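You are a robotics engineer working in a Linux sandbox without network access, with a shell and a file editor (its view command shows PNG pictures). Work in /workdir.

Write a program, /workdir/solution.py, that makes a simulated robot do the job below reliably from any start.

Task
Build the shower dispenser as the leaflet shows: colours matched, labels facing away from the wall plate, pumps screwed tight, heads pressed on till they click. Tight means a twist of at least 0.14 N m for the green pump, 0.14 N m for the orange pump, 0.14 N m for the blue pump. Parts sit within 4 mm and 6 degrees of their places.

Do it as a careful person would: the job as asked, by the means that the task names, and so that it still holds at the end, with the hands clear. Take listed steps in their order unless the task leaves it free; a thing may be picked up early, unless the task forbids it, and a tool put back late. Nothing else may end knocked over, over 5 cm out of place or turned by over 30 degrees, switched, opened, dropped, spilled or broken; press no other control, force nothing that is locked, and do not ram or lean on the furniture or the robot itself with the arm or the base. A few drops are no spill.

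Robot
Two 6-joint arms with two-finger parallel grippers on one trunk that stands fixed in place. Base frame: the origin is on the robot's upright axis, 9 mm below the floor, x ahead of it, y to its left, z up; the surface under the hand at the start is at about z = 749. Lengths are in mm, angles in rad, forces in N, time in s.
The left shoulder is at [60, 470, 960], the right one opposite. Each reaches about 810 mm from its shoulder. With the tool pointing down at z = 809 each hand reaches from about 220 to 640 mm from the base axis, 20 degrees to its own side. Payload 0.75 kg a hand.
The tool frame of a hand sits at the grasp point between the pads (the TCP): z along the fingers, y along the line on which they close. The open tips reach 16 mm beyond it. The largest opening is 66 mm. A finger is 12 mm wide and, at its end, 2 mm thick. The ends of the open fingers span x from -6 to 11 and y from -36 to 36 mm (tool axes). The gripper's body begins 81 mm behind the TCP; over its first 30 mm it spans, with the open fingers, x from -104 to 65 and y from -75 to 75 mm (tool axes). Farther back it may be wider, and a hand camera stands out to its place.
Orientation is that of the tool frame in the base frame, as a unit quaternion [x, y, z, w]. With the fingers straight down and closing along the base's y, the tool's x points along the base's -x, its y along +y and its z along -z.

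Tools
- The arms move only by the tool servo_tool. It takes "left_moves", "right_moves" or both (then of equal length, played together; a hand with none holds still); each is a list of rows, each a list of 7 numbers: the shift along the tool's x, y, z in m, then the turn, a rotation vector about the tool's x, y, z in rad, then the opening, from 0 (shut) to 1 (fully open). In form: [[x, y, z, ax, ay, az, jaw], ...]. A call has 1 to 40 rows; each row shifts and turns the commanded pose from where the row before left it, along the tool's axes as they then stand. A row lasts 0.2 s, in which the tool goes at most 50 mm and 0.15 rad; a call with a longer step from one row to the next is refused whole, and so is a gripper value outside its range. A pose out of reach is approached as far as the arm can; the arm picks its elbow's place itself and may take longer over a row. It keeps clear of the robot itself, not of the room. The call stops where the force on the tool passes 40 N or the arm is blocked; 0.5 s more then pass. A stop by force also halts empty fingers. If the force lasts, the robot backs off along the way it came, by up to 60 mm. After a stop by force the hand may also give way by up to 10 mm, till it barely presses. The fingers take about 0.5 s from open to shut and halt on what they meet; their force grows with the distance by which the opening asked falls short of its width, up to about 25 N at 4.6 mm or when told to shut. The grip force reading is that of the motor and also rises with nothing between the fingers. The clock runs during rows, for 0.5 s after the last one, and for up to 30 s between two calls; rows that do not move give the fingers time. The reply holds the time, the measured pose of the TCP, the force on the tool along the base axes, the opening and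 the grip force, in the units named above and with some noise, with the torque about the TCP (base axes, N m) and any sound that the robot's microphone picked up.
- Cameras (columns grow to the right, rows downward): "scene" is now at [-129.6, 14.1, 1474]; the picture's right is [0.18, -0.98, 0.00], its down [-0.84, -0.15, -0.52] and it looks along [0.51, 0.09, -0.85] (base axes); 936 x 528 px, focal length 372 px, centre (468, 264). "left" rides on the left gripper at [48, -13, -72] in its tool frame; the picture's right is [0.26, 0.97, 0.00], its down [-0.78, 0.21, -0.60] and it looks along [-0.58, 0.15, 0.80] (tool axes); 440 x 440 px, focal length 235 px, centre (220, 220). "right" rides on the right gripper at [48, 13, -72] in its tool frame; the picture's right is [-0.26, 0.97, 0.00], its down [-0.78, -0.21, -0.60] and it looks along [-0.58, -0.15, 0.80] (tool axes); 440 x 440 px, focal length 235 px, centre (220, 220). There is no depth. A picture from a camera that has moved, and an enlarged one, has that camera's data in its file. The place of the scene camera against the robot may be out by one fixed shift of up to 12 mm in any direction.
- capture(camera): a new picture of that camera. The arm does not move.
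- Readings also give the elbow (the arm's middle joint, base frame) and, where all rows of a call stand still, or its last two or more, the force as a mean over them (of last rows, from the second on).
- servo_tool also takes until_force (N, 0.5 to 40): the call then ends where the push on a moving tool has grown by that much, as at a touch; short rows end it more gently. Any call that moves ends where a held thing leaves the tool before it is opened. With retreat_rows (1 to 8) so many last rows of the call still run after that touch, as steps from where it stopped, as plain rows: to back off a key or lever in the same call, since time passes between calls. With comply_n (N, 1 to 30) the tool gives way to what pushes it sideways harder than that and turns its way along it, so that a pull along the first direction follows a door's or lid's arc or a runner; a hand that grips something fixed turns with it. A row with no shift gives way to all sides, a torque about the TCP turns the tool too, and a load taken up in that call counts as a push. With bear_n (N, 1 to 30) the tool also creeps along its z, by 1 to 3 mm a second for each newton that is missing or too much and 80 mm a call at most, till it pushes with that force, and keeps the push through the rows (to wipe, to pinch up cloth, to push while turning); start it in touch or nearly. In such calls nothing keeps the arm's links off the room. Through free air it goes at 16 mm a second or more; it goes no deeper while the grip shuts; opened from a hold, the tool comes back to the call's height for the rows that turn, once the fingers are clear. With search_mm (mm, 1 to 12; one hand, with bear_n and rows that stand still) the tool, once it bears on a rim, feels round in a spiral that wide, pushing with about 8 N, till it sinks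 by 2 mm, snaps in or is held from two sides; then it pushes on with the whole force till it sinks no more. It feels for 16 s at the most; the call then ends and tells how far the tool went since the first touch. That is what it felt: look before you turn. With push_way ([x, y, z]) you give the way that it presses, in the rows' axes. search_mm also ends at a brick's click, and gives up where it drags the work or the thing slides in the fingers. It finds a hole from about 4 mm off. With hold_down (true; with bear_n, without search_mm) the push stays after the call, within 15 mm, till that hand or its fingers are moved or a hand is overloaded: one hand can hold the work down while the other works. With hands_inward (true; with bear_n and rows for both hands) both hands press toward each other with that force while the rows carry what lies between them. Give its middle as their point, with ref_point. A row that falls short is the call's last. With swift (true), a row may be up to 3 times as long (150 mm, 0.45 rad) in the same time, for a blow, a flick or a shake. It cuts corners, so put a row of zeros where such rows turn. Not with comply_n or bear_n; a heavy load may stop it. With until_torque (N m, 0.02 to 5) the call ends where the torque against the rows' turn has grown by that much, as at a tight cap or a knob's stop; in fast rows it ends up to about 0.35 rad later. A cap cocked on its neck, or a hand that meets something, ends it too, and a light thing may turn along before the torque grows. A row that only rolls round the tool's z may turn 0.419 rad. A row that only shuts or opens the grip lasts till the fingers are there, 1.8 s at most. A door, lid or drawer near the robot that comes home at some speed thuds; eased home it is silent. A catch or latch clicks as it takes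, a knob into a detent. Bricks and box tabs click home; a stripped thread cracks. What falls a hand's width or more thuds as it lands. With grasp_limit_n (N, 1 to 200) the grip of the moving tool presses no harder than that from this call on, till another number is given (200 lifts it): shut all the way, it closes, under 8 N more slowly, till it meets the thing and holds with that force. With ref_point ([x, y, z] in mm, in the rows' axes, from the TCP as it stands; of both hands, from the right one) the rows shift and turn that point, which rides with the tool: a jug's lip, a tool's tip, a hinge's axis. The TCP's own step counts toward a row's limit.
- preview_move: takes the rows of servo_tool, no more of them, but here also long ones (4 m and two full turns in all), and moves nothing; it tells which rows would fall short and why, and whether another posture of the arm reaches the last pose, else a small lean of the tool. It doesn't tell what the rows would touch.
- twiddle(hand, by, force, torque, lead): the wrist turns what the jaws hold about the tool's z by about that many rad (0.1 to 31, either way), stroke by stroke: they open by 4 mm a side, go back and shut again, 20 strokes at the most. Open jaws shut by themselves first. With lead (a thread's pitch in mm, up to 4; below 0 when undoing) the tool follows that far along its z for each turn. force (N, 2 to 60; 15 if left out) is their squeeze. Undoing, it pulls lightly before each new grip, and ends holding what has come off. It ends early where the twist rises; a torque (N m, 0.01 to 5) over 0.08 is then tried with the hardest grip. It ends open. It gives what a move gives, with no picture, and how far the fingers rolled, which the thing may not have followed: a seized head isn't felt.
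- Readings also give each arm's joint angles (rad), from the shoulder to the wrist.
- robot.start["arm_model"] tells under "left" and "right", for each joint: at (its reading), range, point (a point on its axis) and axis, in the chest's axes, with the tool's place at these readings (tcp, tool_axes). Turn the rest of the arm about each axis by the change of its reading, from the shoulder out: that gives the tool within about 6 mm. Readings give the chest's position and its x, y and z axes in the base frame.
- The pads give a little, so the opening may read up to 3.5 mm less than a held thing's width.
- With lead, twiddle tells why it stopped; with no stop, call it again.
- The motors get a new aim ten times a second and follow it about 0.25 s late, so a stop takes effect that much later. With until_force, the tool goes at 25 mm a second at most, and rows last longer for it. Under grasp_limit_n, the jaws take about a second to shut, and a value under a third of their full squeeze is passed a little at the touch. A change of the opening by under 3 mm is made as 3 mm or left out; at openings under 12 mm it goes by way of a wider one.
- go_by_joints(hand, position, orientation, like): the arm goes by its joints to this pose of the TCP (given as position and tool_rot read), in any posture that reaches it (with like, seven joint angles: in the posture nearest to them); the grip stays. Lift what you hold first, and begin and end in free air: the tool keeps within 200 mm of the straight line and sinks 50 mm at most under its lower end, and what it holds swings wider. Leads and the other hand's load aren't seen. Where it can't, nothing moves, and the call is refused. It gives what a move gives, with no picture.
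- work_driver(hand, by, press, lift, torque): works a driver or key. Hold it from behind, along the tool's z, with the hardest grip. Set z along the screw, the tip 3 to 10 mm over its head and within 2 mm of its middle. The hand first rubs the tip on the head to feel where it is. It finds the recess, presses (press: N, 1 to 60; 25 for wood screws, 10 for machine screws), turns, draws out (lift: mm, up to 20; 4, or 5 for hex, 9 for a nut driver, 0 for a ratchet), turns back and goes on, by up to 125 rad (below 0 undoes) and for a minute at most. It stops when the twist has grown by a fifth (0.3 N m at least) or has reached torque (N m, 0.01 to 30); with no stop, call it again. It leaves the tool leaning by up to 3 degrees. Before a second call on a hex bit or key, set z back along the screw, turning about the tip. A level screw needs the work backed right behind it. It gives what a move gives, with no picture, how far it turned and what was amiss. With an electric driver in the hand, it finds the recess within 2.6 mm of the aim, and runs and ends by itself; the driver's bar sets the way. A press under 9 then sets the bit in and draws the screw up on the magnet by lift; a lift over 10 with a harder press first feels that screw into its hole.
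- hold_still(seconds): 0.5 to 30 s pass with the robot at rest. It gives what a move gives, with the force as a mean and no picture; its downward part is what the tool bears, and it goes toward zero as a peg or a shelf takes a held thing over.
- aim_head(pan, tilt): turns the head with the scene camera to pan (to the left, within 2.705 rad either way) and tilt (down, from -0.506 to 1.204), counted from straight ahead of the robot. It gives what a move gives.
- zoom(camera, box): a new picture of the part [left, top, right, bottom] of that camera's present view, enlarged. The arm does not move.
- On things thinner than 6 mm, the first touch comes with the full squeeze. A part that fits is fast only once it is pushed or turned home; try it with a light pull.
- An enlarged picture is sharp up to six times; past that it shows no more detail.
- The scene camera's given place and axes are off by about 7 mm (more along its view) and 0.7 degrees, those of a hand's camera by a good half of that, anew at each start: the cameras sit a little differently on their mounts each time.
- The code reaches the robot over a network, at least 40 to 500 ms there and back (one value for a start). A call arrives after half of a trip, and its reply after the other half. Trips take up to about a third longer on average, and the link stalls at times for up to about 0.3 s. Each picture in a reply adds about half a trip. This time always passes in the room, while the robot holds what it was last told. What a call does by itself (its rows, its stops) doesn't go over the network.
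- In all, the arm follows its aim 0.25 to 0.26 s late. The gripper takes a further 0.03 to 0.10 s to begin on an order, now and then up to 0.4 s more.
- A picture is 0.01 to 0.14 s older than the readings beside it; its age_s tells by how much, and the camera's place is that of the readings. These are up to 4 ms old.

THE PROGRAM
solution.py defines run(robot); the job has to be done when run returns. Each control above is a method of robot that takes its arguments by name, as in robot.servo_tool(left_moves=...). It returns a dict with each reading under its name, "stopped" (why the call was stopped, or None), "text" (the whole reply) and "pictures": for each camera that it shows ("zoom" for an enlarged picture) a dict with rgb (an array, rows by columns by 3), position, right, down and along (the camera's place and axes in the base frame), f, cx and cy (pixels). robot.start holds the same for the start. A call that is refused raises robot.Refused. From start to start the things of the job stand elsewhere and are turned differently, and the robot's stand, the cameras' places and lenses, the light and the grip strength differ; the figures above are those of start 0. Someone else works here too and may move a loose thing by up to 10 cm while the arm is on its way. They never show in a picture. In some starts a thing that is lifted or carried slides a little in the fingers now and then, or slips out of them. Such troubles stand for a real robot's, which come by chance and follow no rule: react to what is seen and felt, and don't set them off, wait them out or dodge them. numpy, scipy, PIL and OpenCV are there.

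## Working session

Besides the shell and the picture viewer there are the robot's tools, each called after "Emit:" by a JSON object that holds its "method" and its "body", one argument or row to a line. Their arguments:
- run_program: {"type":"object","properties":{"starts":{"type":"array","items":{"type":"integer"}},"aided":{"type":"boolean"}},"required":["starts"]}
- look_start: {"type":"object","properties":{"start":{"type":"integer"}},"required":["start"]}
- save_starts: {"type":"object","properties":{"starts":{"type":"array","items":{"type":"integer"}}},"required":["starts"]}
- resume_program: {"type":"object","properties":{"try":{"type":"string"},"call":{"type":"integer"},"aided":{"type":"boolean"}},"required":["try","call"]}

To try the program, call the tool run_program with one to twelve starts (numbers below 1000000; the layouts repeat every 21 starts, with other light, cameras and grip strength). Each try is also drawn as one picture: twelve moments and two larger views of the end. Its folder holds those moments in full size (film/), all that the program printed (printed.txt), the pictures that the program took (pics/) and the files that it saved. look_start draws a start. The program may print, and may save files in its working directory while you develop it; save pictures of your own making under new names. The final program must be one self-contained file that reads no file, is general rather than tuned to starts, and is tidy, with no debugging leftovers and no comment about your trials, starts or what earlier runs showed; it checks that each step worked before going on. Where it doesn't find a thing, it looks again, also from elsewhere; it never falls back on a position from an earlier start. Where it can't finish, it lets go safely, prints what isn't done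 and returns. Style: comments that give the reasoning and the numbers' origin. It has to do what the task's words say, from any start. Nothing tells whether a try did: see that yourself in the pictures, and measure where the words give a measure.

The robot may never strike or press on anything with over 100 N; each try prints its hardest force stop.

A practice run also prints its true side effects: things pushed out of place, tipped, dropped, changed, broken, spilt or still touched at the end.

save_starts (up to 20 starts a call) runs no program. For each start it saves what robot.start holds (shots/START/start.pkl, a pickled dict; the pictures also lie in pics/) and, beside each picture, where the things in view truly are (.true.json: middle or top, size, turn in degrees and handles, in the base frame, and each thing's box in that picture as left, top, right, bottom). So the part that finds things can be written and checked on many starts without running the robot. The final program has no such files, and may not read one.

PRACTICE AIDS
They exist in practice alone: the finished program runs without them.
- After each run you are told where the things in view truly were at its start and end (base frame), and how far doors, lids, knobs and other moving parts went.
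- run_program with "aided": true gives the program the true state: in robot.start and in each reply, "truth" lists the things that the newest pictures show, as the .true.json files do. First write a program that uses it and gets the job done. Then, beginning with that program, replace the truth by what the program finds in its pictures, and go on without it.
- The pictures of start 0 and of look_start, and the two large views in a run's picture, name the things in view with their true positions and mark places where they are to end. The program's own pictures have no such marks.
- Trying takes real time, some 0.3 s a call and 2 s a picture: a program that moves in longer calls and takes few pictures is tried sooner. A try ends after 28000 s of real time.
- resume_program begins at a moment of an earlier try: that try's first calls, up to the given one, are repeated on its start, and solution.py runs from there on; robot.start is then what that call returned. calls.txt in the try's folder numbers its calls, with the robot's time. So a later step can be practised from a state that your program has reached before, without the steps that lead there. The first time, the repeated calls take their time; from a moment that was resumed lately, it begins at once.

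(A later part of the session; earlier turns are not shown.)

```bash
            scale = picture.focal / carry(view, self.on_plane(camera, picture.rays(middle)))[0, 2]
            tolerance = (4 if part.shape.reach > 100 else 2.5) * scale
            half = np.minimum(0.35 * (high - low), 100 * scale) + 0.3 * min(part.shape.reach, 60) * scale
            shifts = grid(*(np.arange(-h, h, max(tolerance, h / 14)) for h in half))
            margin = 2 * part.shape.reach * scale
            field = EdgeField(picture, low - margin, high + margin, tolerance)
            for rest, angle in itertools.product(rests, full_circle(headings)):
                lying = self.table.pose @ turn("z", angle) @ rest
                anchor, height = carry(lying, part.anchor), carry(rest, part.anchor)[2]

                def placed(pixel):
                    return shift(*self.on_plane(camera, picture.rays(pixel), height)[0] - anchor) @ lying

                outline = Outline(picture, part.shape, view @ placed(middle))
                if len(outline) >= 10:
                    scores = field.score(outline, shifts[:, None]) / (outline.trust.sum() + 5)
                    guesses.append((scores.max(), patch, rest, placed(middle + shifts[scores.argmax()])))
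        return sorted(guesses, key=lambda guess: -guess[0])

    def find(self, camera, picture, part, any_rest=False):
        """Searches the whole picture for a part, and enters it in the map if it is there."""
        view, others, tried, best = inverse(camera.pose), self._others(camera, part), [], None
        table, table_rows = relative(self.table, camera)
        for _, patch, rest, T in self._guesses(camera, picture, part, part.rests if any_rest else part.rests[:1]):
            same_patch = [old for old_patch, old in tried if old_patch == patch]
            if len(same_patch) >= 4 or any(np.linalg.norm(to_twist(inverse(T) @ old)[3:]) < 0.4 for old in same_patch):
                continue
            tried.append((patch, T))
            camera_doubt = self.kalman.doubt(adjoint(inverse(T) @ self.table.pose) @ table_rows)
            for sigma in (PROPPED,) if part.kind == "pump" else (FLAT, PROPPED):
                doubt = spread(T, np.minimum(sigma, [3, 3, 3, 0.15, 0.15, 4 / part.shape.reach]))
                # Along the line of sight only the part's size tells where it is.
                sight = np.r_[unit(inverse(view @ T)[:3, 3]), 0, 0, 0]
                doubt += np.outer(sight, sight) * (camera_doubt[:3, :3].trace() + sigma[2] ** 2)
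                doubt[3:, 3:] += camera_doubt[3:, 3:]
                fit = Fit(picture, part.shape, view @ T, part.without_spin(doubt), others)
                merit = fit.quality * fit.seen / (fit.seen + 15) - (0.1 if sigma is PROPPED else 0)
                if fit.quality > GOOD_FIT and fit.seen > 50 and (best is None or merit > best[0]):
                    best = merit, fit, rest, sigma
                trace("find", camera, picture, part, fit)
                if not 0.2 < fit.quality < 0.75:
                    break
            if len(tried) >= 7:
                break
        if best is None:
            return False
        _, fit, rest, sigma = best
        part.local, part.holder, part.known = camera.pose @ fit.pose, None, True
        self.kalman.redefine(part.slot, 0 * part.rows)
        self.kalman.covariance[part.slot, part.slot] = part.without_spin(np.diag([50.0] * 3 + [0.5] * 3) ** 2)
        self.kalman.update(relative(part, camera)[1], fit.info, fit.pull - fit.info @ fit.twist)
        self.lay(part, rest, sigma)
        trace("found", camera, picture, part, fit)
        return True

    def lay(self, part, rest, sigma):
        """Tells the map that the part rests on the table in this way."""
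        T = inverse(self.table.pose) @ part.pose
        wanted = turn("z", heading(T @ inverse(rest))) @ rest
        wanted[:2, 3] = T[:2, 3]
        self.kalman.pin(part, self.table, wanted, sigma)

E
cat > dev/lib.py <<'E'
import glob,sys,pickle,time,types
sys.path.insert(0,'/workdir/dev')
from mont import mont
TR=[]
def trace(*a): TR.append(a)
for _f in sorted(glob.glob('/workdir/src/*.py')): exec(compile(open(_f).read(),_f,'exec'))
np.set_printoptions(precision=1,suppress=True,linewidth=200)
COL={'shampoo':1,'conditioner':2,'body':3,'green':1,'orange':2,'blue':3,'dispenser':METAL,'neck':METAL}
def tkey(t):
    w=t['name'].split(); return w[-1],(WHITE if w[-1]=='leaflet' else COL[w[0]])
def terr(part,t):
    T=part.pose; c=carry(T,part.shape.middle); return np.r_[c-t['centre'],0 if part.round else (np.degrees(heading(T))-t['yaw']+(90 if part.kind=='plate' else 180))%(180 if part.kind=='plate' else 360)-(90 if part.kind=='plate' else 180),np.degrees(lean(T))-t['tilt']]
def rgb_of(pic):
    L,G,O,B,_=pic.signals; l=np.exp(L); g=l+G*2/3; r=g+O; b=l+B*2/3
    return np.clip(255*(np.clip(np.dstack([r,g,b])-.04,0,9)*[.56,.54,.49])**.8,0,255).astype(np.uint8)
def overlay(sight,cam,pic,sc=1,parts=None):
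    im=cv2.resize(rgb_of(pic),None,fx=sc,fy=sc,interpolation=cv2.INTER_CUBIC)
    for p in parts or sight.known():
        o=Outline(pic,p.shape,inverse(cam.pose)@p.pose,sight._others(cam,p))
        for u,v in (o.pixels+.5)*sc-.5: cv2.circle(im,(int(round(u*8)),int(round(v*8))),6,(255,0,255),-1,cv2.LINE_AA,3)
    return im
class Replay:
    def __init__(s,log): s.log=log; s.i=0; s.start=log[0][2]
    def __getattr__(s,n):
        def f(**k):
            while s.log[s.i][0]!=n: s.i+=1
            s.i+=1; return s.log[s.i-1][2]
        return f
E
cat > dev/t6.py <<'E'
from lib import *
ims=[]
for run in sys.argv[1:]:
    L=pickle.load(open(f'runs/{run}/log.pkl','rb')); TR.clear(); t0=time.time()
    S=Sight(Replay(L),Filter()); S.aim_scene_camera(); pic=S.panorama()
    for p in S.parts.values(): S.find(S.scene,pic,p)
    truth={tkey(t):t for e in L for t in e[2].get('truth',[])}
    print(run,'time %.1f'%(time.time()-t0),'table',S.table.pose[2,3].round(1),truth['bracket',METAL]['foot_top_z'][0])
    e0=np.median([terr(p,truth[k]) for k,p in S.parts.items() if p.known and k in truth],0); print('   common',e0)
    for k,p in S.parts.items():
        q=sorted([round(float(a[4].quality),2) for a in TR if a[0]=='find' and a[3] is p],reverse=True)
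        e=terr(p,truth[k])-e0 if p.known and k in truth else None
        if e is None or abs(e).max()>5 or q[0]<.7: print('  ',p.name,p.known,e,q[:5],p.pose[:3,3])
    im=overlay(S,S.scene,pic)
    cv2.polylines(im,[pic.pixels(carry(inverse(S.scene.pose),np.c_[S.table_rim,S.table_rim[:,0]*0+741])).astype(np.int32)],True,(255,255,0))
    cv2.polylines(im,[pic.pixels(carry(inverse(S.scene.pose),np.array([[170,-640,833],[170,640,833]]))).astype(np.int32)],False,(255,0,0))
    ims.append(im)
mont(ims[:2],1,scale=.8)
E
python3 dev/t6.py 007_start14 007_start4 007_start2 007_start3 007_start9 007_start12
```

```text
007_start14 time 10.0 table 731.9 736.0
   common [ 9.9  9.2 -4.6  0.   0. ]
   blue bottle False None [0.41, 0.41, 0.22, 0.22, 0.19] [0. 0. 0.]
   rack False None [0.55, 0.53, 0.53, 0.5, 0.16] [0. 0. 0.]
   plate True [-1.7  0.   0.3  0.1  0. ] [0.64, 0.64, 0.64, 0.63, 0.36] [ 404.2 -130.8  731.7]
   green pump False None [0.54, 0.26, 0.19, 0.16, 0.16] [0. 0. 0.]
   orange pump True [ 15.8  -4.1 -21.3   0.   -0.6] [0.78, 0.2, 0.14, 0.14, 0.14] [ 430.  -162.8  743.6]
   blue pump True [  8.8  -4.4 -10.9   0.    0.8] [0.71, 0.42, 0.24, 0.17, 0.14] [ 463.8 -193.6  751.1]
007_start4 time 14.1 table 749.6 745.0
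   common [ 1.7 19.2  4.1  0.7  0. ]
   blue bottle True [-0.5 -1.1 -0.   0.4  0. ] [0.69, 0.69, 0.39, 0.39, 0.26] [373.2  75.1 749.6]
   rack True None [0.86, 0.86, 0.63, 0.63, 0.42] [ 491.9 -450.9  734.3]
   green pump True [13.5 -7.4 -7.6 -0.7 -0.2] [0.79, 0.41, 0.08, 0.08, 0.07] [ 432.  -544.9  757.9]
   blue pump False None [0.53, 0.26, 0.15, 0.07, 0.06] [0. 0. 0.]
   green collar False None [0.45, 0.45, 0.03, 0.03, 0.02] [0. 0. 0.]
   green head False None [0.42, 0.41, 0.16, 0.14, 0.13] [0. 0. 0.]
   orange head False None [0.25, 0.25, 0.1, 0.09, 0.08] [0. 0. 0.]
   blue head True [-1.9  1.4  0.5  1.2  0. ] [0.65, 0.6, 0.6, 0.35, 0.33] [ 490.3 -229.1  749.6]
007_start2 time 12.6 table 732.3 738.0
   common [17.4  6.9 -6.2  0.   0. ]
   green bottle True [-1.5  1.4  0.   0.7  0. ] [0.67, 0.66, 0.42, 0.41, 0.29] [434.9 315.3 732.3]
   orange bottle True [  0.5   3.6  -0.  179.8  -0. ] [0.81, 0.77, 0.64, 0.43, 0.39] [559.  406.4 732.3]
   blue bottle True [   2.7    2.     0.1 -179.2    0. ] [0.68, 0.6, 0.56, 0.48, 0.39] [605.1 233.9 732.4]
   rack True None [0.87, 0.87, 0.66, 0.66, 0.51] [ 547.1 -239.2  723.9]
   plate True [ 0.4 -1.2  0.5  0.5  0. ] [0.63, 0.63, 0.62, 0.62, 0.14] [466.8 -78.3 732.3]
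   blue pump False None [0.35, 0.15, 0.13, 0.12, 0.05] [0. 0. 0.]
   orange head False None [0.43, 0.43, 0.41, 0.41, 0.11] [0. 0. 0.]
007_start3 time 12.7 table 735.4 739.0
   common [ 2.5  6.9 -3.6  0.1  0. ]
   rack True None [0.87, 0.87, 0.68, 0.68, 0.38] [ 548.6 -268.4  724.4]
   green pump True [10.4 -5.8 -6.5 -0.1 -0.7] [0.73, 0.24, 0.21, 0.2, 0.16] [ 486.6 -486.5  745.7]
   blue pump True [ 5.3 -1.9 -8.  -0.1 -1.5] [0.76, 0.58, 0.32, 0.23, 0.18] [ 301.6 -134.7  745.8]
   green collar True [-2.7 -0.9  0.4 -0.1 -0. ] [0.6, 0.59, 0.03, 0.03, 0.02] [219.8 143.  735.2]
   orange collar True [-4.2  0.5  0.4 -0.1 -0. ] [0.63, 0.63, 0.05, 0.03, 0.02] [209.3 304.5 735.3]
007_start9 time 14.0 table 734.6 742.0
   common [12.4  6.  -7.4  0.4  0. ]
   green bottle True [-6.2  8.9  0.6  0.4  0. ] [0.85, 0.62, 0.6, 0.55, 0.53] [567.2 408.8 734.7]
   orange bottle True [-7.8  1.8  0.5  1.3  0. ] [0.88, 0.87, 0.59, 0.58, 0.57] [337.6 332.8 734.6]
   blue bottle True [-1.6  5.6  0.5 -0.   0. ] [0.67, 0.66, 0.53, 0.52, 0.45] [529.8 192.6 734.6]
   rack True None [0.83, 0.61, 0.6, 0.47, 0.46] [ 544.9 -401.9  731.7]
   green pump True [19.2 -9.1 -7.2 -0.4  1.2] [0.71, 0.29, 0.16, 0.15, 0.13] [ 454.9 -589.2  743.7]
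   orange pump True [ 5.2 -3.2 -3.1 -0.4  0.1] [0.75, 0.23, 0.06, 0.05, 0.04] [ 330.  -152.2  748.5]
   blue pump True [ 14.  -11.  -10.8  -0.4  -0.9] [0.69, 0.34, 0.12, 0.12, 0.09] [ 341.8 -432.8  740.8]
   orange collar True [-0.5  6.7  0.4 -0.4 -0. ] [0.83, 0.06, 0.03, 0.0, 0.0] [618.  158.7 734.5]
   blue collar True [-3.5  6.2  0.4 -0.4 -0. ] [0.68, 0.65, 0.05, 0.02, 0.01] [564.9 259.2 734.5]
   orange head True [ 9.9 -5.5 -0.   0.  -0. ] [0.81, 0.8, 0.37, 0.34, 0.33] [ 340.3 -501.4  734.6]
   blue head True [ 8.3 -1.8 -0.   0.9 -0. ] [0.74, 0.73, 0.67, 0.46, 0.31] [ 447.6 -402.7  734.6]
007_start12 time 10.9 table 733.7 748.0
   common [  7.8  -0.3 -14.3   0.    0. ]
   blue bottle True [-1.3  3.   0.4 -0.6  0.1] [0.68, 0.68, 0.59, 0.53, 0.53] [437.4 360.7 733.7]
   rack True None [0.78, 0.78, 0.78, 0.78, 0.58] [ 479.3 -361.   722.6]
   green pump True [ 5.7 -1.4 -7.1  0.  -1.7] [0.75, 0.72, 0.57, 0.15, 0.14] [ 494.3 -191.8  745.4]
   orange pump True [ 6.2 -4.  -4.   0.  -0.1] [0.79, 0.18, 0.17, 0.14, 0.1] [ 359.5 -453.1  746.2]
   blue collar True [-2.7  3.1  0.5  0.  -0. ] [0.6, 0.56, 0.07, 0.01, 0.0] [637.  269.9 733.7]
   green head False None [0.56, 0.47, 0.08, 0.08, 0.08] [0. 0. 0.]
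   blue head True [ 10.1  -6.5 -15.1   5.   -7. ] [0.71, 0.71, 0.57, 0.5, 0.43] [ 273.8 -234.6  721.4]
```

View /workdir/pics/m.png

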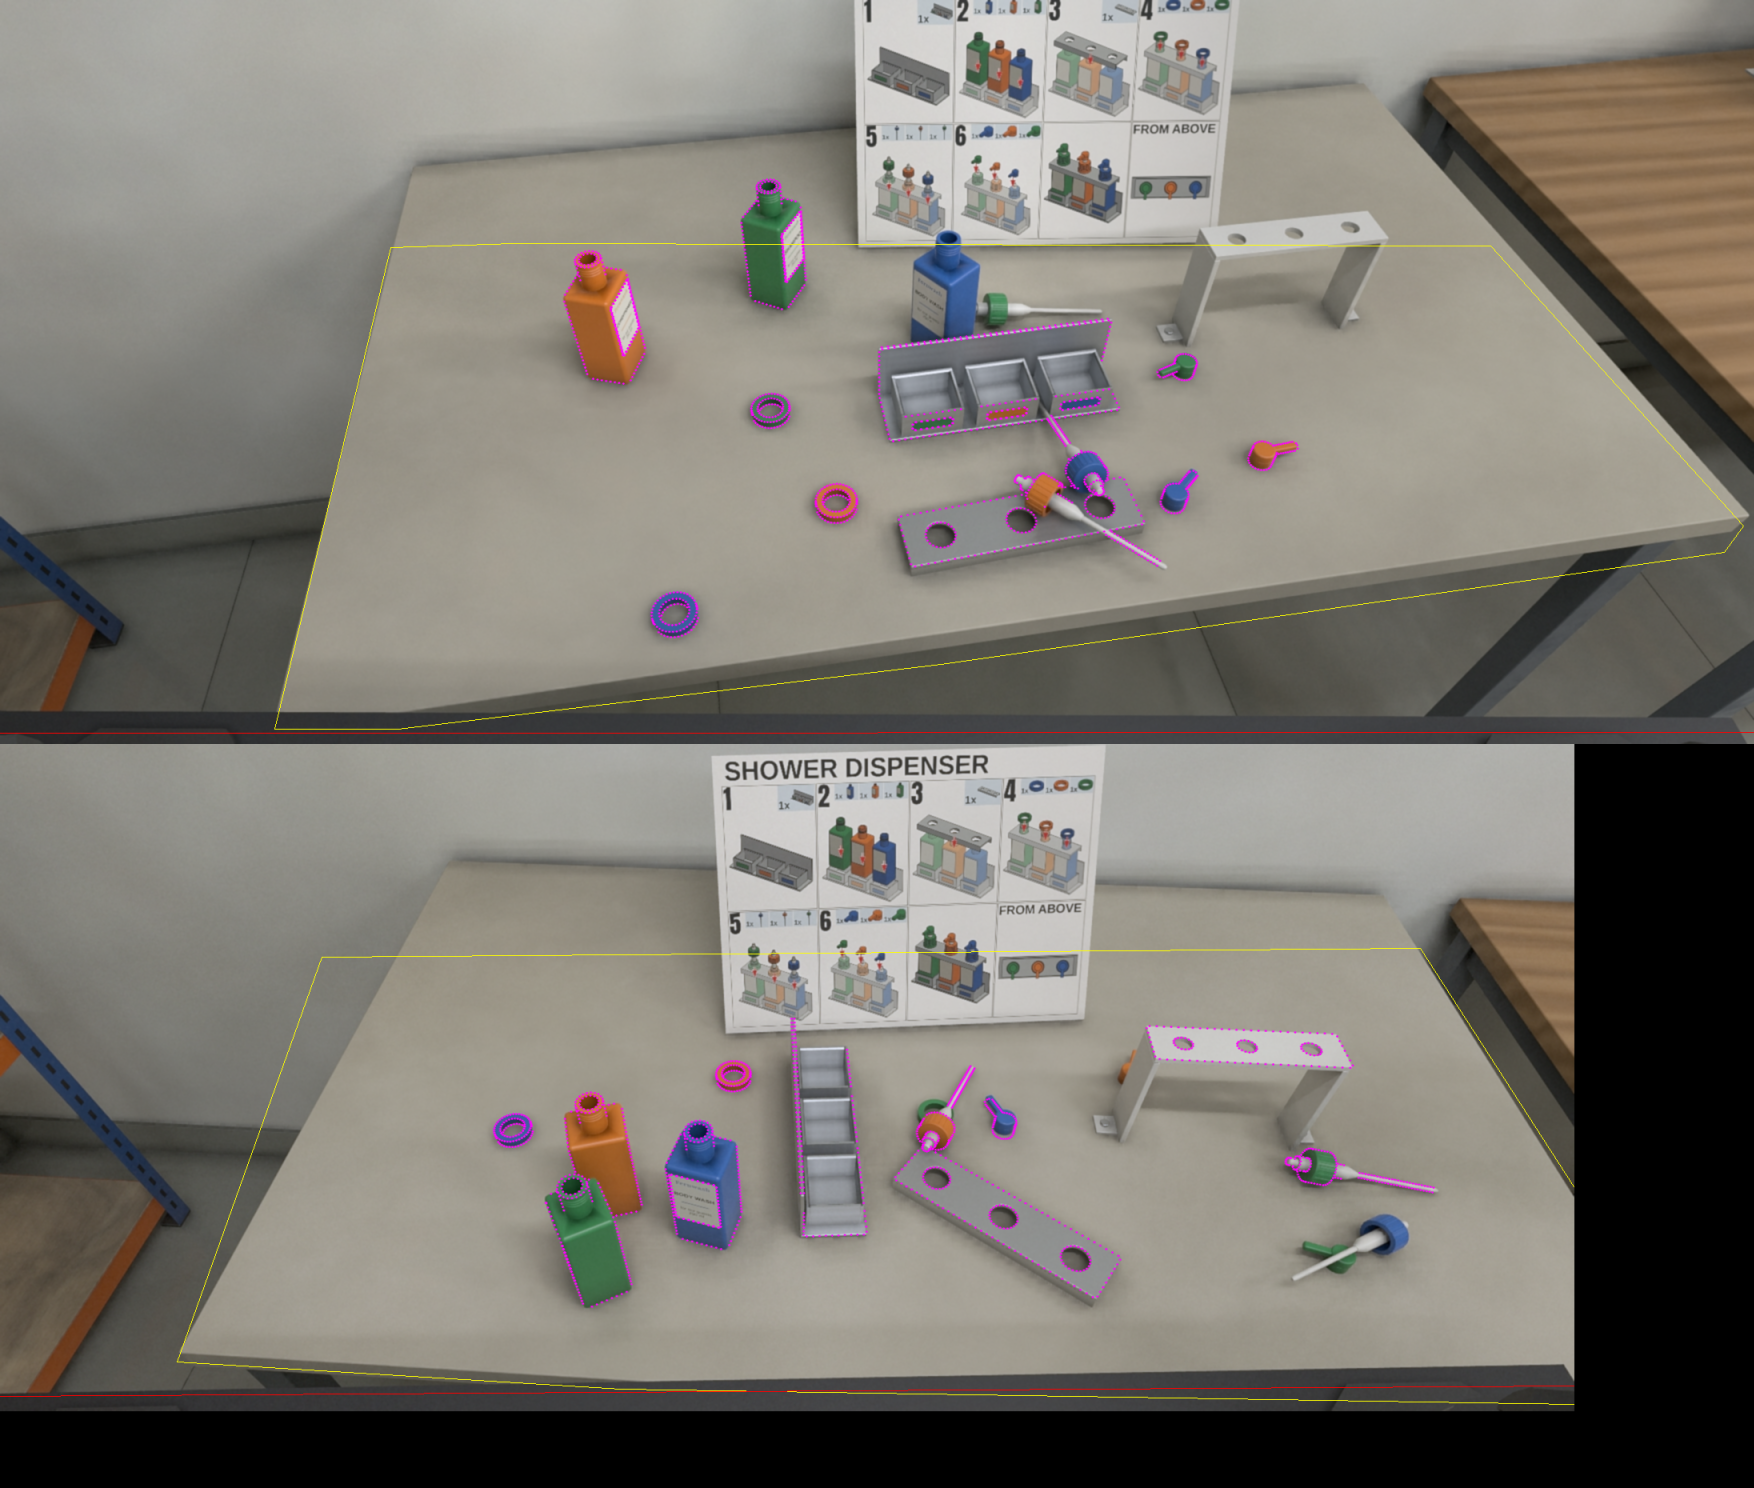

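```bash
cd /workdir && ls -la . src dev runs && wc -l src/*
```

```text
.:
total 44
drwxr-xr-x  8 agent agent 4096 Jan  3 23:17 .
drwxr-xr-x 22 root  root  4096 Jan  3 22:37 ..
drwxr-xr-x  2 agent agent 4096 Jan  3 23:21 dev
-rw-r--r--  1 agent agent  616 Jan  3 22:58 layouts.py
drwxr-xr-x  2 agent agent 4096 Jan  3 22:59 pics
drwxr-xr-x 15 agent agent 4096 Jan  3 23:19 runs
drwxr-xr-x 22 agent agent 4096 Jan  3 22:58 shots
-rw-r--r--  1 agent agent 4010 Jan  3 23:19 solution.py
drwxr-xr-x  2 agent agent 4096 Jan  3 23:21 src
drwxr-xr-x  3 agent agent 4096 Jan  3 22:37 start0

dev:
total 112
drwxr-xr-x 2 agent agent  4096 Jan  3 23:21 .
drwxr-xr-x 8 agent agent  4096 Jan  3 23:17 ..
-rw-r--r-- 1 agent agent 48509 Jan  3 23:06 ba.pkl
-rw-r--r-- 1 agent agent  4055 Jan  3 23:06 ba.py
-rw-r--r-- 1 agent agent  1469 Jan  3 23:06 dims.json
-rw-r--r-- 1 agent agent  3385 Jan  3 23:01 kin0.py
-rw-r--r-- 1 agent agent  1543 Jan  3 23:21 lib.py
-rw-r--r-- 1 agent agent   586 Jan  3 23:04 mont.py
-rw-r--r-- 1 agent agent   488 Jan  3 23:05 t1.py
-rw-r--r-- 1 agent agent   982 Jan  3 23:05 t2.py
-rw-r--r-- 1 agent agent  2133 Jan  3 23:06 t3.py
-rw-r--r-- 1 agent agent   995 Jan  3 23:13 t4.py
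-rw-r--r-- 1 agent agent  1409 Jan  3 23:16 t5.py
-rw-r--r-- 1 agent agent  1207 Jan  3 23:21 t6.py
-rw-r--r-- 1 agent agent 11262 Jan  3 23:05 vis0.py

runs:
total 60
drwxr-xr-x 15 agent agent 4096 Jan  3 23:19 .
drwxr-xr-x  8 agent agent 4096 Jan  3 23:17 ..
drwxr-xr-x  3 agent agent 4096 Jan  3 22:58 002_start1
drwxr-xr-x  4 agent agent 4096 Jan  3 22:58 003_start1
drwxr-xr-x  4 agent agent 4096 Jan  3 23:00 004_start1
drwxr-xr-x  4 agent agent 4096 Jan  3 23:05 005_start0
drwxr-xr-x  4 agent agent 4096 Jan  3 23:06 005_start1
drwxr-xr-x  4 agent agent 4096 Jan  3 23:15 006_start1
drwxr-xr-x  4 agent agent 4096 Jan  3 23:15 006_start5
drwxr-xr-x  4 agent agent 4096 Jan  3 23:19 007_start12
drwxr-xr-x  4 agent agent 4096 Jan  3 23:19 007_start14
drwxr-xr-x  4 agent agent 4096 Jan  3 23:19 007_start2
drwxr-xr-x  4 agent agent 4096 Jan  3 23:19 007_start3
drwxr-xr-x  4 agent agent 4096 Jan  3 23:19 007_start4
drwxr-xr-x  4 agent agent 4096 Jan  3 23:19 007_start9

src:
total 76
drwxr-xr-x 2 agent agent  4096 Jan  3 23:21 .
drwxr-xr-x 8 agent agent  4096 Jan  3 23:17 ..
-rw-r--r-- 1 agent agent   705 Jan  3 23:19 00_head.py
-rw-r--r-- 1 agent agent  2076 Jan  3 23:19 10_geometry.py
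-rw-r--r-- 1 agent agent 10068 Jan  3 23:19 20_shapes.py
-rw-r--r-- 1 agent agent 14214 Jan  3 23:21 30_vision.py
-rw-r--r-- 1 agent agent  3136 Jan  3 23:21 40_kinematics.py
-rw-r--r-- 1 agent agent  5954 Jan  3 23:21 50_world.py
-rw-r--r-- 1 agent agent  2404 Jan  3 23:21 55_parts.py
-rw-r--r-- 1 agent agent 13861 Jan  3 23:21 60_sight.py
   16 src/00_head.py
   81 src/10_geometry.py
  217 src/20_shapes.py
  243 src/30_vision.py
   56 src/40_kinematics.py
  139 src/50_world.py
   46 src/55_parts.py
  238 src/60_sight.py
 1036 total
```

```bash
cd /workdir && cat src/00_head.py src/10_geometry.py src/20_shapes.py
```

```text
"""Builds the shower dispenser in the leaflet's order: bottles, neck plate, collars, pumps, heads.

The parts are located by fitting the outlines of simple solid models to the pictures. One Kalman
filter holds the poses of all parts together with the errors of the arms and cameras, so every
picture also calibrates the robot. A regrasp planner picks the arm and the grasp for each part, and
every step is checked by sight before the next one begins.

Lengths are in mm, angles in rad, forces in N. A pose is a 4 x 4 matrix; a twist is a small change
of pose, as three shifts followed by a rotation vector.
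"""
import itertools

import cv2
import numpy as np
from scipy.spatial.transform import Rotation


# ---------------------------------------------------------------------------------------------
# Geometry
# ---------------------------------------------------------------------------------------------

def pose(rotation, position):
    T = np.eye(4)
    T[:3, :3], T[:3, 3] = rotation, position
    return T


def shift(x=0.0, y=0.0, z=0.0):
    return pose(np.eye(3), (x, y, z))


def turn(axis, angle):
    """The pose that turns about the x, y or z axis."""
    i, j = {"x": (1, 2), "y": (2, 0), "z": (0, 1)}[axis]
    T = np.eye(4)
    T[i, i] = T[j, j] = np.cos(angle)
    T[j, i] = np.sin(angle)
    T[i, j] = -T[j, i]
    return T


def inverse(T):
    return pose(T[:3, :3].T, -T[:3, :3].T @ T[:3, 3])


def carry(T, points):
    return np.asarray(points) @ T[:3, :3].T + T[:3, 3]


def unit(v):
    return v / np.maximum(np.linalg.norm(v, axis=-1, keepdims=True), 1e-12)


def from_twist(v):
    return pose(cv2.Rodrigues(np.array(v[3:], float))[0], v[:3])


def to_twist(T):
    return np.r_[T[:3, 3], Rotation.from_matrix(T[:3, :3]).as_rotvec()]


def adjoint(T):
    """The matrix that takes a twist in T's own frame to the frame in which T is given."""
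    A = np.zeros((6, 6))
    A[:3, :3] = A[3:, 3:] = T[:3, :3]
    A[:3, 3:] = np.cross(T[:3, 3], T[:3, :3].T).T
    return A


def upright_axes(T):
    """The matrix that takes a twist along the outer frame's axes, about T's origin, into T's frame."""
    return adjoint(pose(T[:3, :3].T, (0, 0, 0)))


def spread(T, sigma):
    """Covariance, in T's frame, of independent errors along and about the outer frame's axes."""
    A = upright_axes(T) * sigma
    return A @ A.T


def heading(T):
    """The turn about z that comes nearest to T's rotation."""
    return np.arctan2(T[1, 0] - T[0, 1], T[0, 0] + T[1, 1])


def lean(T):
    """Angle between T's z axis and the outer one."""
    return np.arccos(np.clip(T[2, 2], -1, 1))


def full_circle(count):
    return np.arange(count) * 2 * np.pi / count


def grid(*axes):
    return np.stack(np.meshgrid(*axes, indexing="ij"), -1).reshape(-1, len(axes))


# ---------------------------------------------------------------------------------------------
# Solid models. All sizes were measured by fitting these models to close-up pictures.
# ---------------------------------------------------------------------------------------------

# Upright metal faces mirror the table and look unlike level ones, so they count as a material.
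TABLE, GREEN, ORANGE, BLUE, WHITE, METAL, METAL_SIDE, BLACK = range(8)
COLOURS = {GREEN: "green", ORANGE: "orange", BLUE: "blue"}
STATION = {GREEN: -75.0, ORANGE: 0.0, BLUE: 75.0}  # x of each pocket, as the bracket's tags show
FLOOR, RIM = 3.0, 33.0                             # heights in the bracket
SHOULDER, MOUTH = 115.0, 145.0                     # heights on a bottle
PLATE_UNDERSIDE, PLATE_TOP = 12.0, 16.0
COLLAR_TOP = 9.0
TUBE_END, CAP_TOP, NUT_TOP, STEM_TOP = -111.5, 20.0, 30.5, 39.5  # from the lower rim of a pump's cap
HEAD_TOP = 18.0
FAR = 1e5

# A box is cut by three pairs of planes, and its rounded edges by six slanted pairs more.
SLABS = unit(np.array([[1, 0, 0], [0, 1, 0], [0, 0, 1], [1, 1, 0], [1, -1, 0],
                       [1, 0, 1], [1, 0, -1], [0, 1, 1], [0, 1, -1]], float))


class Shape:
    """Boxes and upright drums, with sample points on the lines that can show as edges.

    A sample is a point, a tangent and a radius. With a radius it stands for the outline of a
    rounded surface, which lies that far beside the point, square to the line of sight.
    """

    def __init__(self, spacing):
        self.spacing, self.solids, self.samples, self.slabs = spacing, [], [], SLABS[:3]

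    def _add_samples(self, points, tangents, radius):
        for side in (radius, -radius) if radius else (0,):
            self.samples.append(np.c_[points, tangents, np.full(len(points), side)])

    def line(self, a, b, radius=0):
        a, b = np.array(a, float), np.array(b, float)
        count = int(np.linalg.norm(b - a) / self.spacing + 0.437)
        points = a + (np.arange(count)[:, None] + 0.5) / max(count, 1) * (b - a)
        self._add_samples(points, np.tile(unit(b - a), (count, 1)), radius)

    def rectangle(self, x0, y0, x1, y1, z):
        corners = [(x0, y0, z), (x1, y0, z), (x1, y1, z), (x0, y1, z)]
        for k in range(4):
            self.line(corners[k - 1], corners[k])

    def circle(self, x, z, size, radius=0):
        a = full_circle(max(12, int(2 * np.pi * size / min(self.spacing, 3.5))))
        self._add_samples(np.c_[x + size * np.cos(a), size * np.sin(a), z + 0 * a],
                          np.c_[-np.sin(a), np.cos(a), 0 * a], radius)

    def box(self, low, high, material, rounding=0, hole=(0, 0), edges=True):
        """A box; hole is the x and the radius of an upright hole through it."""
        middle = (np.array(low) + high) / 2
        half = high - middle - rounding
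        reach = abs(SLABS) @ half + rounding
        if rounding:
            self.slabs = SLABS
        else:
            reach[3:] += 1
        self.solids.append((SLABS @ middle - reach, SLABS @ middle + reach, FAR, *hole, material))
        if edges:
            for k, u, v in itertools.product(range(3), (-1, 1), (-1, 1)):
                self.line(middle + half * np.roll([-1, u, v], k), middle + half * np.roll([1, u, v], k), rounding)
        if hole[1]:
            self.circle(hole[0], high[2], hole[1])

    def drum(self, size, z0, z1, material, bore=0, rounding=0, rims=(True, True)):
        """A cylinder about the z axis; rims tells whether its lower and upper edge are sharp."""
        high = np.r_[size + 0.1, size + 0.1, z1, [FAR] * 6]
        low = np.r_[-high[:2], z0, -high[3:]]
        self.solids.append((low, high, size, 0, bore, material))
        self.line((0, 0, z0 + rounding), (0, 0, z1 - rounding), size)
        for z, inward in itertools.compress(((z0, 1), (z1, -1)), rims):
            self.circle(0, z + inward * rounding, size - rounding, rounding)
            if bore:
                self.circle(0, z, bore)

    def finish(self):
        low, high, self.size, self.hole_x, self.hole_size, self.material = map(np.array, zip(*self.solids))
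        self.low, self.high = low[:, :len(self.slabs)], high[:, :len(self.slabs)]
        samples = np.vstack(self.samples)
        self.points, self.tangents, self.radii = samples[:, :3], samples[:, 3:6], samples[:, 6]
        self.corners = grid(*zip(low[:, :3].min(0), high[:, :3].max(0)))
        self.middle = self.corners.mean(0)
        self.reach = np.linalg.norm(self.corners[0] - self.middle)
        cloud = np.vstack([self._skin(*solid) for solid in zip(low[:, :3], high[:, :3], self.size)])
        self.skin = cloud[np.unique(np.round(cloud / 3), axis=0, return_index=True)[1]]
        return self

    @staticmethod
    def _skin(low, high, size):
        """Points at most 16 mm apart on one solid, for testing a carried part against obstacles."""
        axes = [np.linspace(a, b, int((b - a) / 16) + 2) for a, b in zip(low, high)]
        if size < FAR:
            a, z = grid(full_circle(8), axes[2]).T
            return np.c_[size * np.cos(a), size * np.sin(a), z]
        points = grid(*axes)
        return points[((points == low) | (points == high)).any(1)]

    def cast(self, origin, rays):
        """Distance, material and face number of what each ray meets first (distance FAR: nothing)."""
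        slope = (rays @ self.slabs.T).T[:, None, :]
        slope = 1 / np.where(abs(slope) < 1e-9, 1e-9, slope)
        a = (self.low - self.slabs @ origin).T[:, :, None] * slope
        b = (self.high - self.slabs @ origin).T[:, :, None] * slope
        near = np.minimum(a, b)
        face, enter, leave = near.argmax(0), near.max(0), np.maximum(a, b).min(0)
        flat = rays[:, 0] ** 2 + rays[:, 1] ** 2 + 1e-12

        def through_cylinder(x, size):
            half = (origin[0] - x)[:, None] * rays[:, 0] + origin[1] * rays[:, 1]
            root = half ** 2 - flat * ((origin[0] - x) ** 2 + origin[1] ** 2 - size ** 2)[:, None]
            root = np.sign(root) * np.sqrt(abs(root))
            return (-half - root) / flat, (-half + root) / flat

        if self.size.min() < FAR:
            first, last = through_cylinder(0 * self.size, self.size)
            face[first > enter] = len(SLABS)
            enter, leave = np.maximum(enter, first), np.minimum(leave, last)
        if self.hole_size.any():
            first, last = through_cylinder(self.hole_x, self.hole_size)
            in_hole = (first < enter) & (enter < last)
            face[in_hole] = len(SLABS) + 1
            enter = np.where(in_hole, last, enter)
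        enter[(enter >= leave) | (enter < 0)] = FAR
        solid, ray = enter.argmin(0), np.arange(len(rays))
        material, face = self.material[solid], face[solid, ray]
        return enter[solid, ray], np.where((material == METAL) & (face != 2), METAL_SIDE, material), face

    def distance(self, points):
        """Distance of each point from the shape, below zero inside; holes count as filled."""
        out = np.maximum(self.low[:, None, :3] - points, points - self.high[:, None, :3])
        drums = self.size < FAR
        out[drums, :, 0] = np.hypot(points[:, 0], points[:, 1]) - self.size[drums, None]
        out[drums, :, 1] = -FAR
        return (np.linalg.norm(np.maximum(out, 0), axis=2) + np.minimum(out.max(2), 0)).min(0)


def bracket_shape():
    """The wall plate is on the +y side, so labels and spouts face -y in every part's own frame."""
    s = Shape(6)
    s.box((-118, -32, 0), (118, 29, FLOOR), METAL, edges=False)
    s.box((-118, 29, 0), (118, 32, 70), METAL, edges=False)
    s.line((-118, -32, FLOOR), (118, -32, FLOOR))
    s.rectangle(-118, 29, 118, 32, 70)
    for x in (-118, 118):
        s.line((x, -32, FLOOR), (x, 29, FLOOR))
        s.line((x, 29, FLOOR), (x, 29, 70))
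    for colour, x in STATION.items():
        x0, x1, y0, y1 = x - 30.3, x + 30.3, -28.5, 26.5
        for a, b in (((x0, y0), (x1, y0 + 3)), ((x0, y1 - 3), (x1, y1)),
                     ((x0, y0), (x0 + 3, y1)), ((x1 - 3, y0), (x1, y1))):
            s.box((*a, FLOOR), (*b, RIM), METAL, edges=False)
        s.line((x0, y0, RIM), (x1, y0, RIM))
        s.box((x - 20, y0 - 0.1, 10.6), (x + 20, y0, 22.6), colour)
    return s.finish()


def bottle_shape(colour):
    s = Shape(5)
    s.box((-26, -23, 0), (26, 23, SHOULDER), colour, rounding=4)
    s.drum(12, SHOULDER, MOUTH, colour, bore=8.3, rims=(False, True))
    s.box((-22, -23.1, 39.5), (22, -23, 105.5), WHITE)
    return s.finish()


def plate_shape():
    s = Shape(6)
    for (x0, x1), x in zip(((-108, -37), (-37, 37), (37, 108)), STATION.values()):
        s.box((x0, -27, PLATE_UNDERSIDE), (x1, 27, PLATE_TOP), METAL, hole=(x, 13.4), edges=False)
    for y in (-27, 24.5):
        s.box((-108, y, 0), (108, y + 2.5, PLATE_UNDERSIDE), METAL, edges=False)
    s.rectangle(-108, -27, 108, 27, PLATE_TOP)
    return s.finish()


def collar_shape(colour):
    s = Shape(3)
    s.drum(19, 0, COLLAR_TOP, colour, bore=12.7)
    return s.finish()


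def pump_shape(colour):
    s = Shape(3)
    s.drum(17, 0, CAP_TOP, colour, rounding=1)
    s.drum(7, CAP_TOP, NUT_TOP, WHITE)
    s.drum(3.8, NUT_TOP, STEM_TOP, WHITE, rounding=0.7, rims=(False, True))
    s.drum(7, -18, 0, WHITE, rims=(False, False))
    s.drum(2.5, TUBE_END, -31, WHITE, rounding=1, rims=(False, False))
    return s.finish()


def head_shape(colour):
    s = Shape(2.5)
    s.drum(11, 0, HEAD_TOP, colour, rounding=1)
    s.box((-4, -34, 11.5), (4, -9, 17.5), colour, rounding=1.5)
    return s.finish()


def rack_shape():
    s = Shape(7)
    for (x0, x1), x in zip(((-91, -30), (-30, 30), (30, 91)), (-60, 0, 60)):
        s.box((x0, -25, 124), (x1, 25, 130), WHITE, hole=(x, 9), edges=False)
    for x, foot in ((-90, -112), (84, 90)):
        s.box((x, -25, 0), (x + 6, 25, 124), WHITE, edges=False)
        s.box((foot, -12, 0), (foot + 22, 12, 6), WHITE, edges=False)
    s.rectangle(-91, -25, 91, 25, 130)
    return s.finish()


def block_shape(low, high, material):
    s = Shape(12)
    s.box(low, high, material)
    return s.finish()
```

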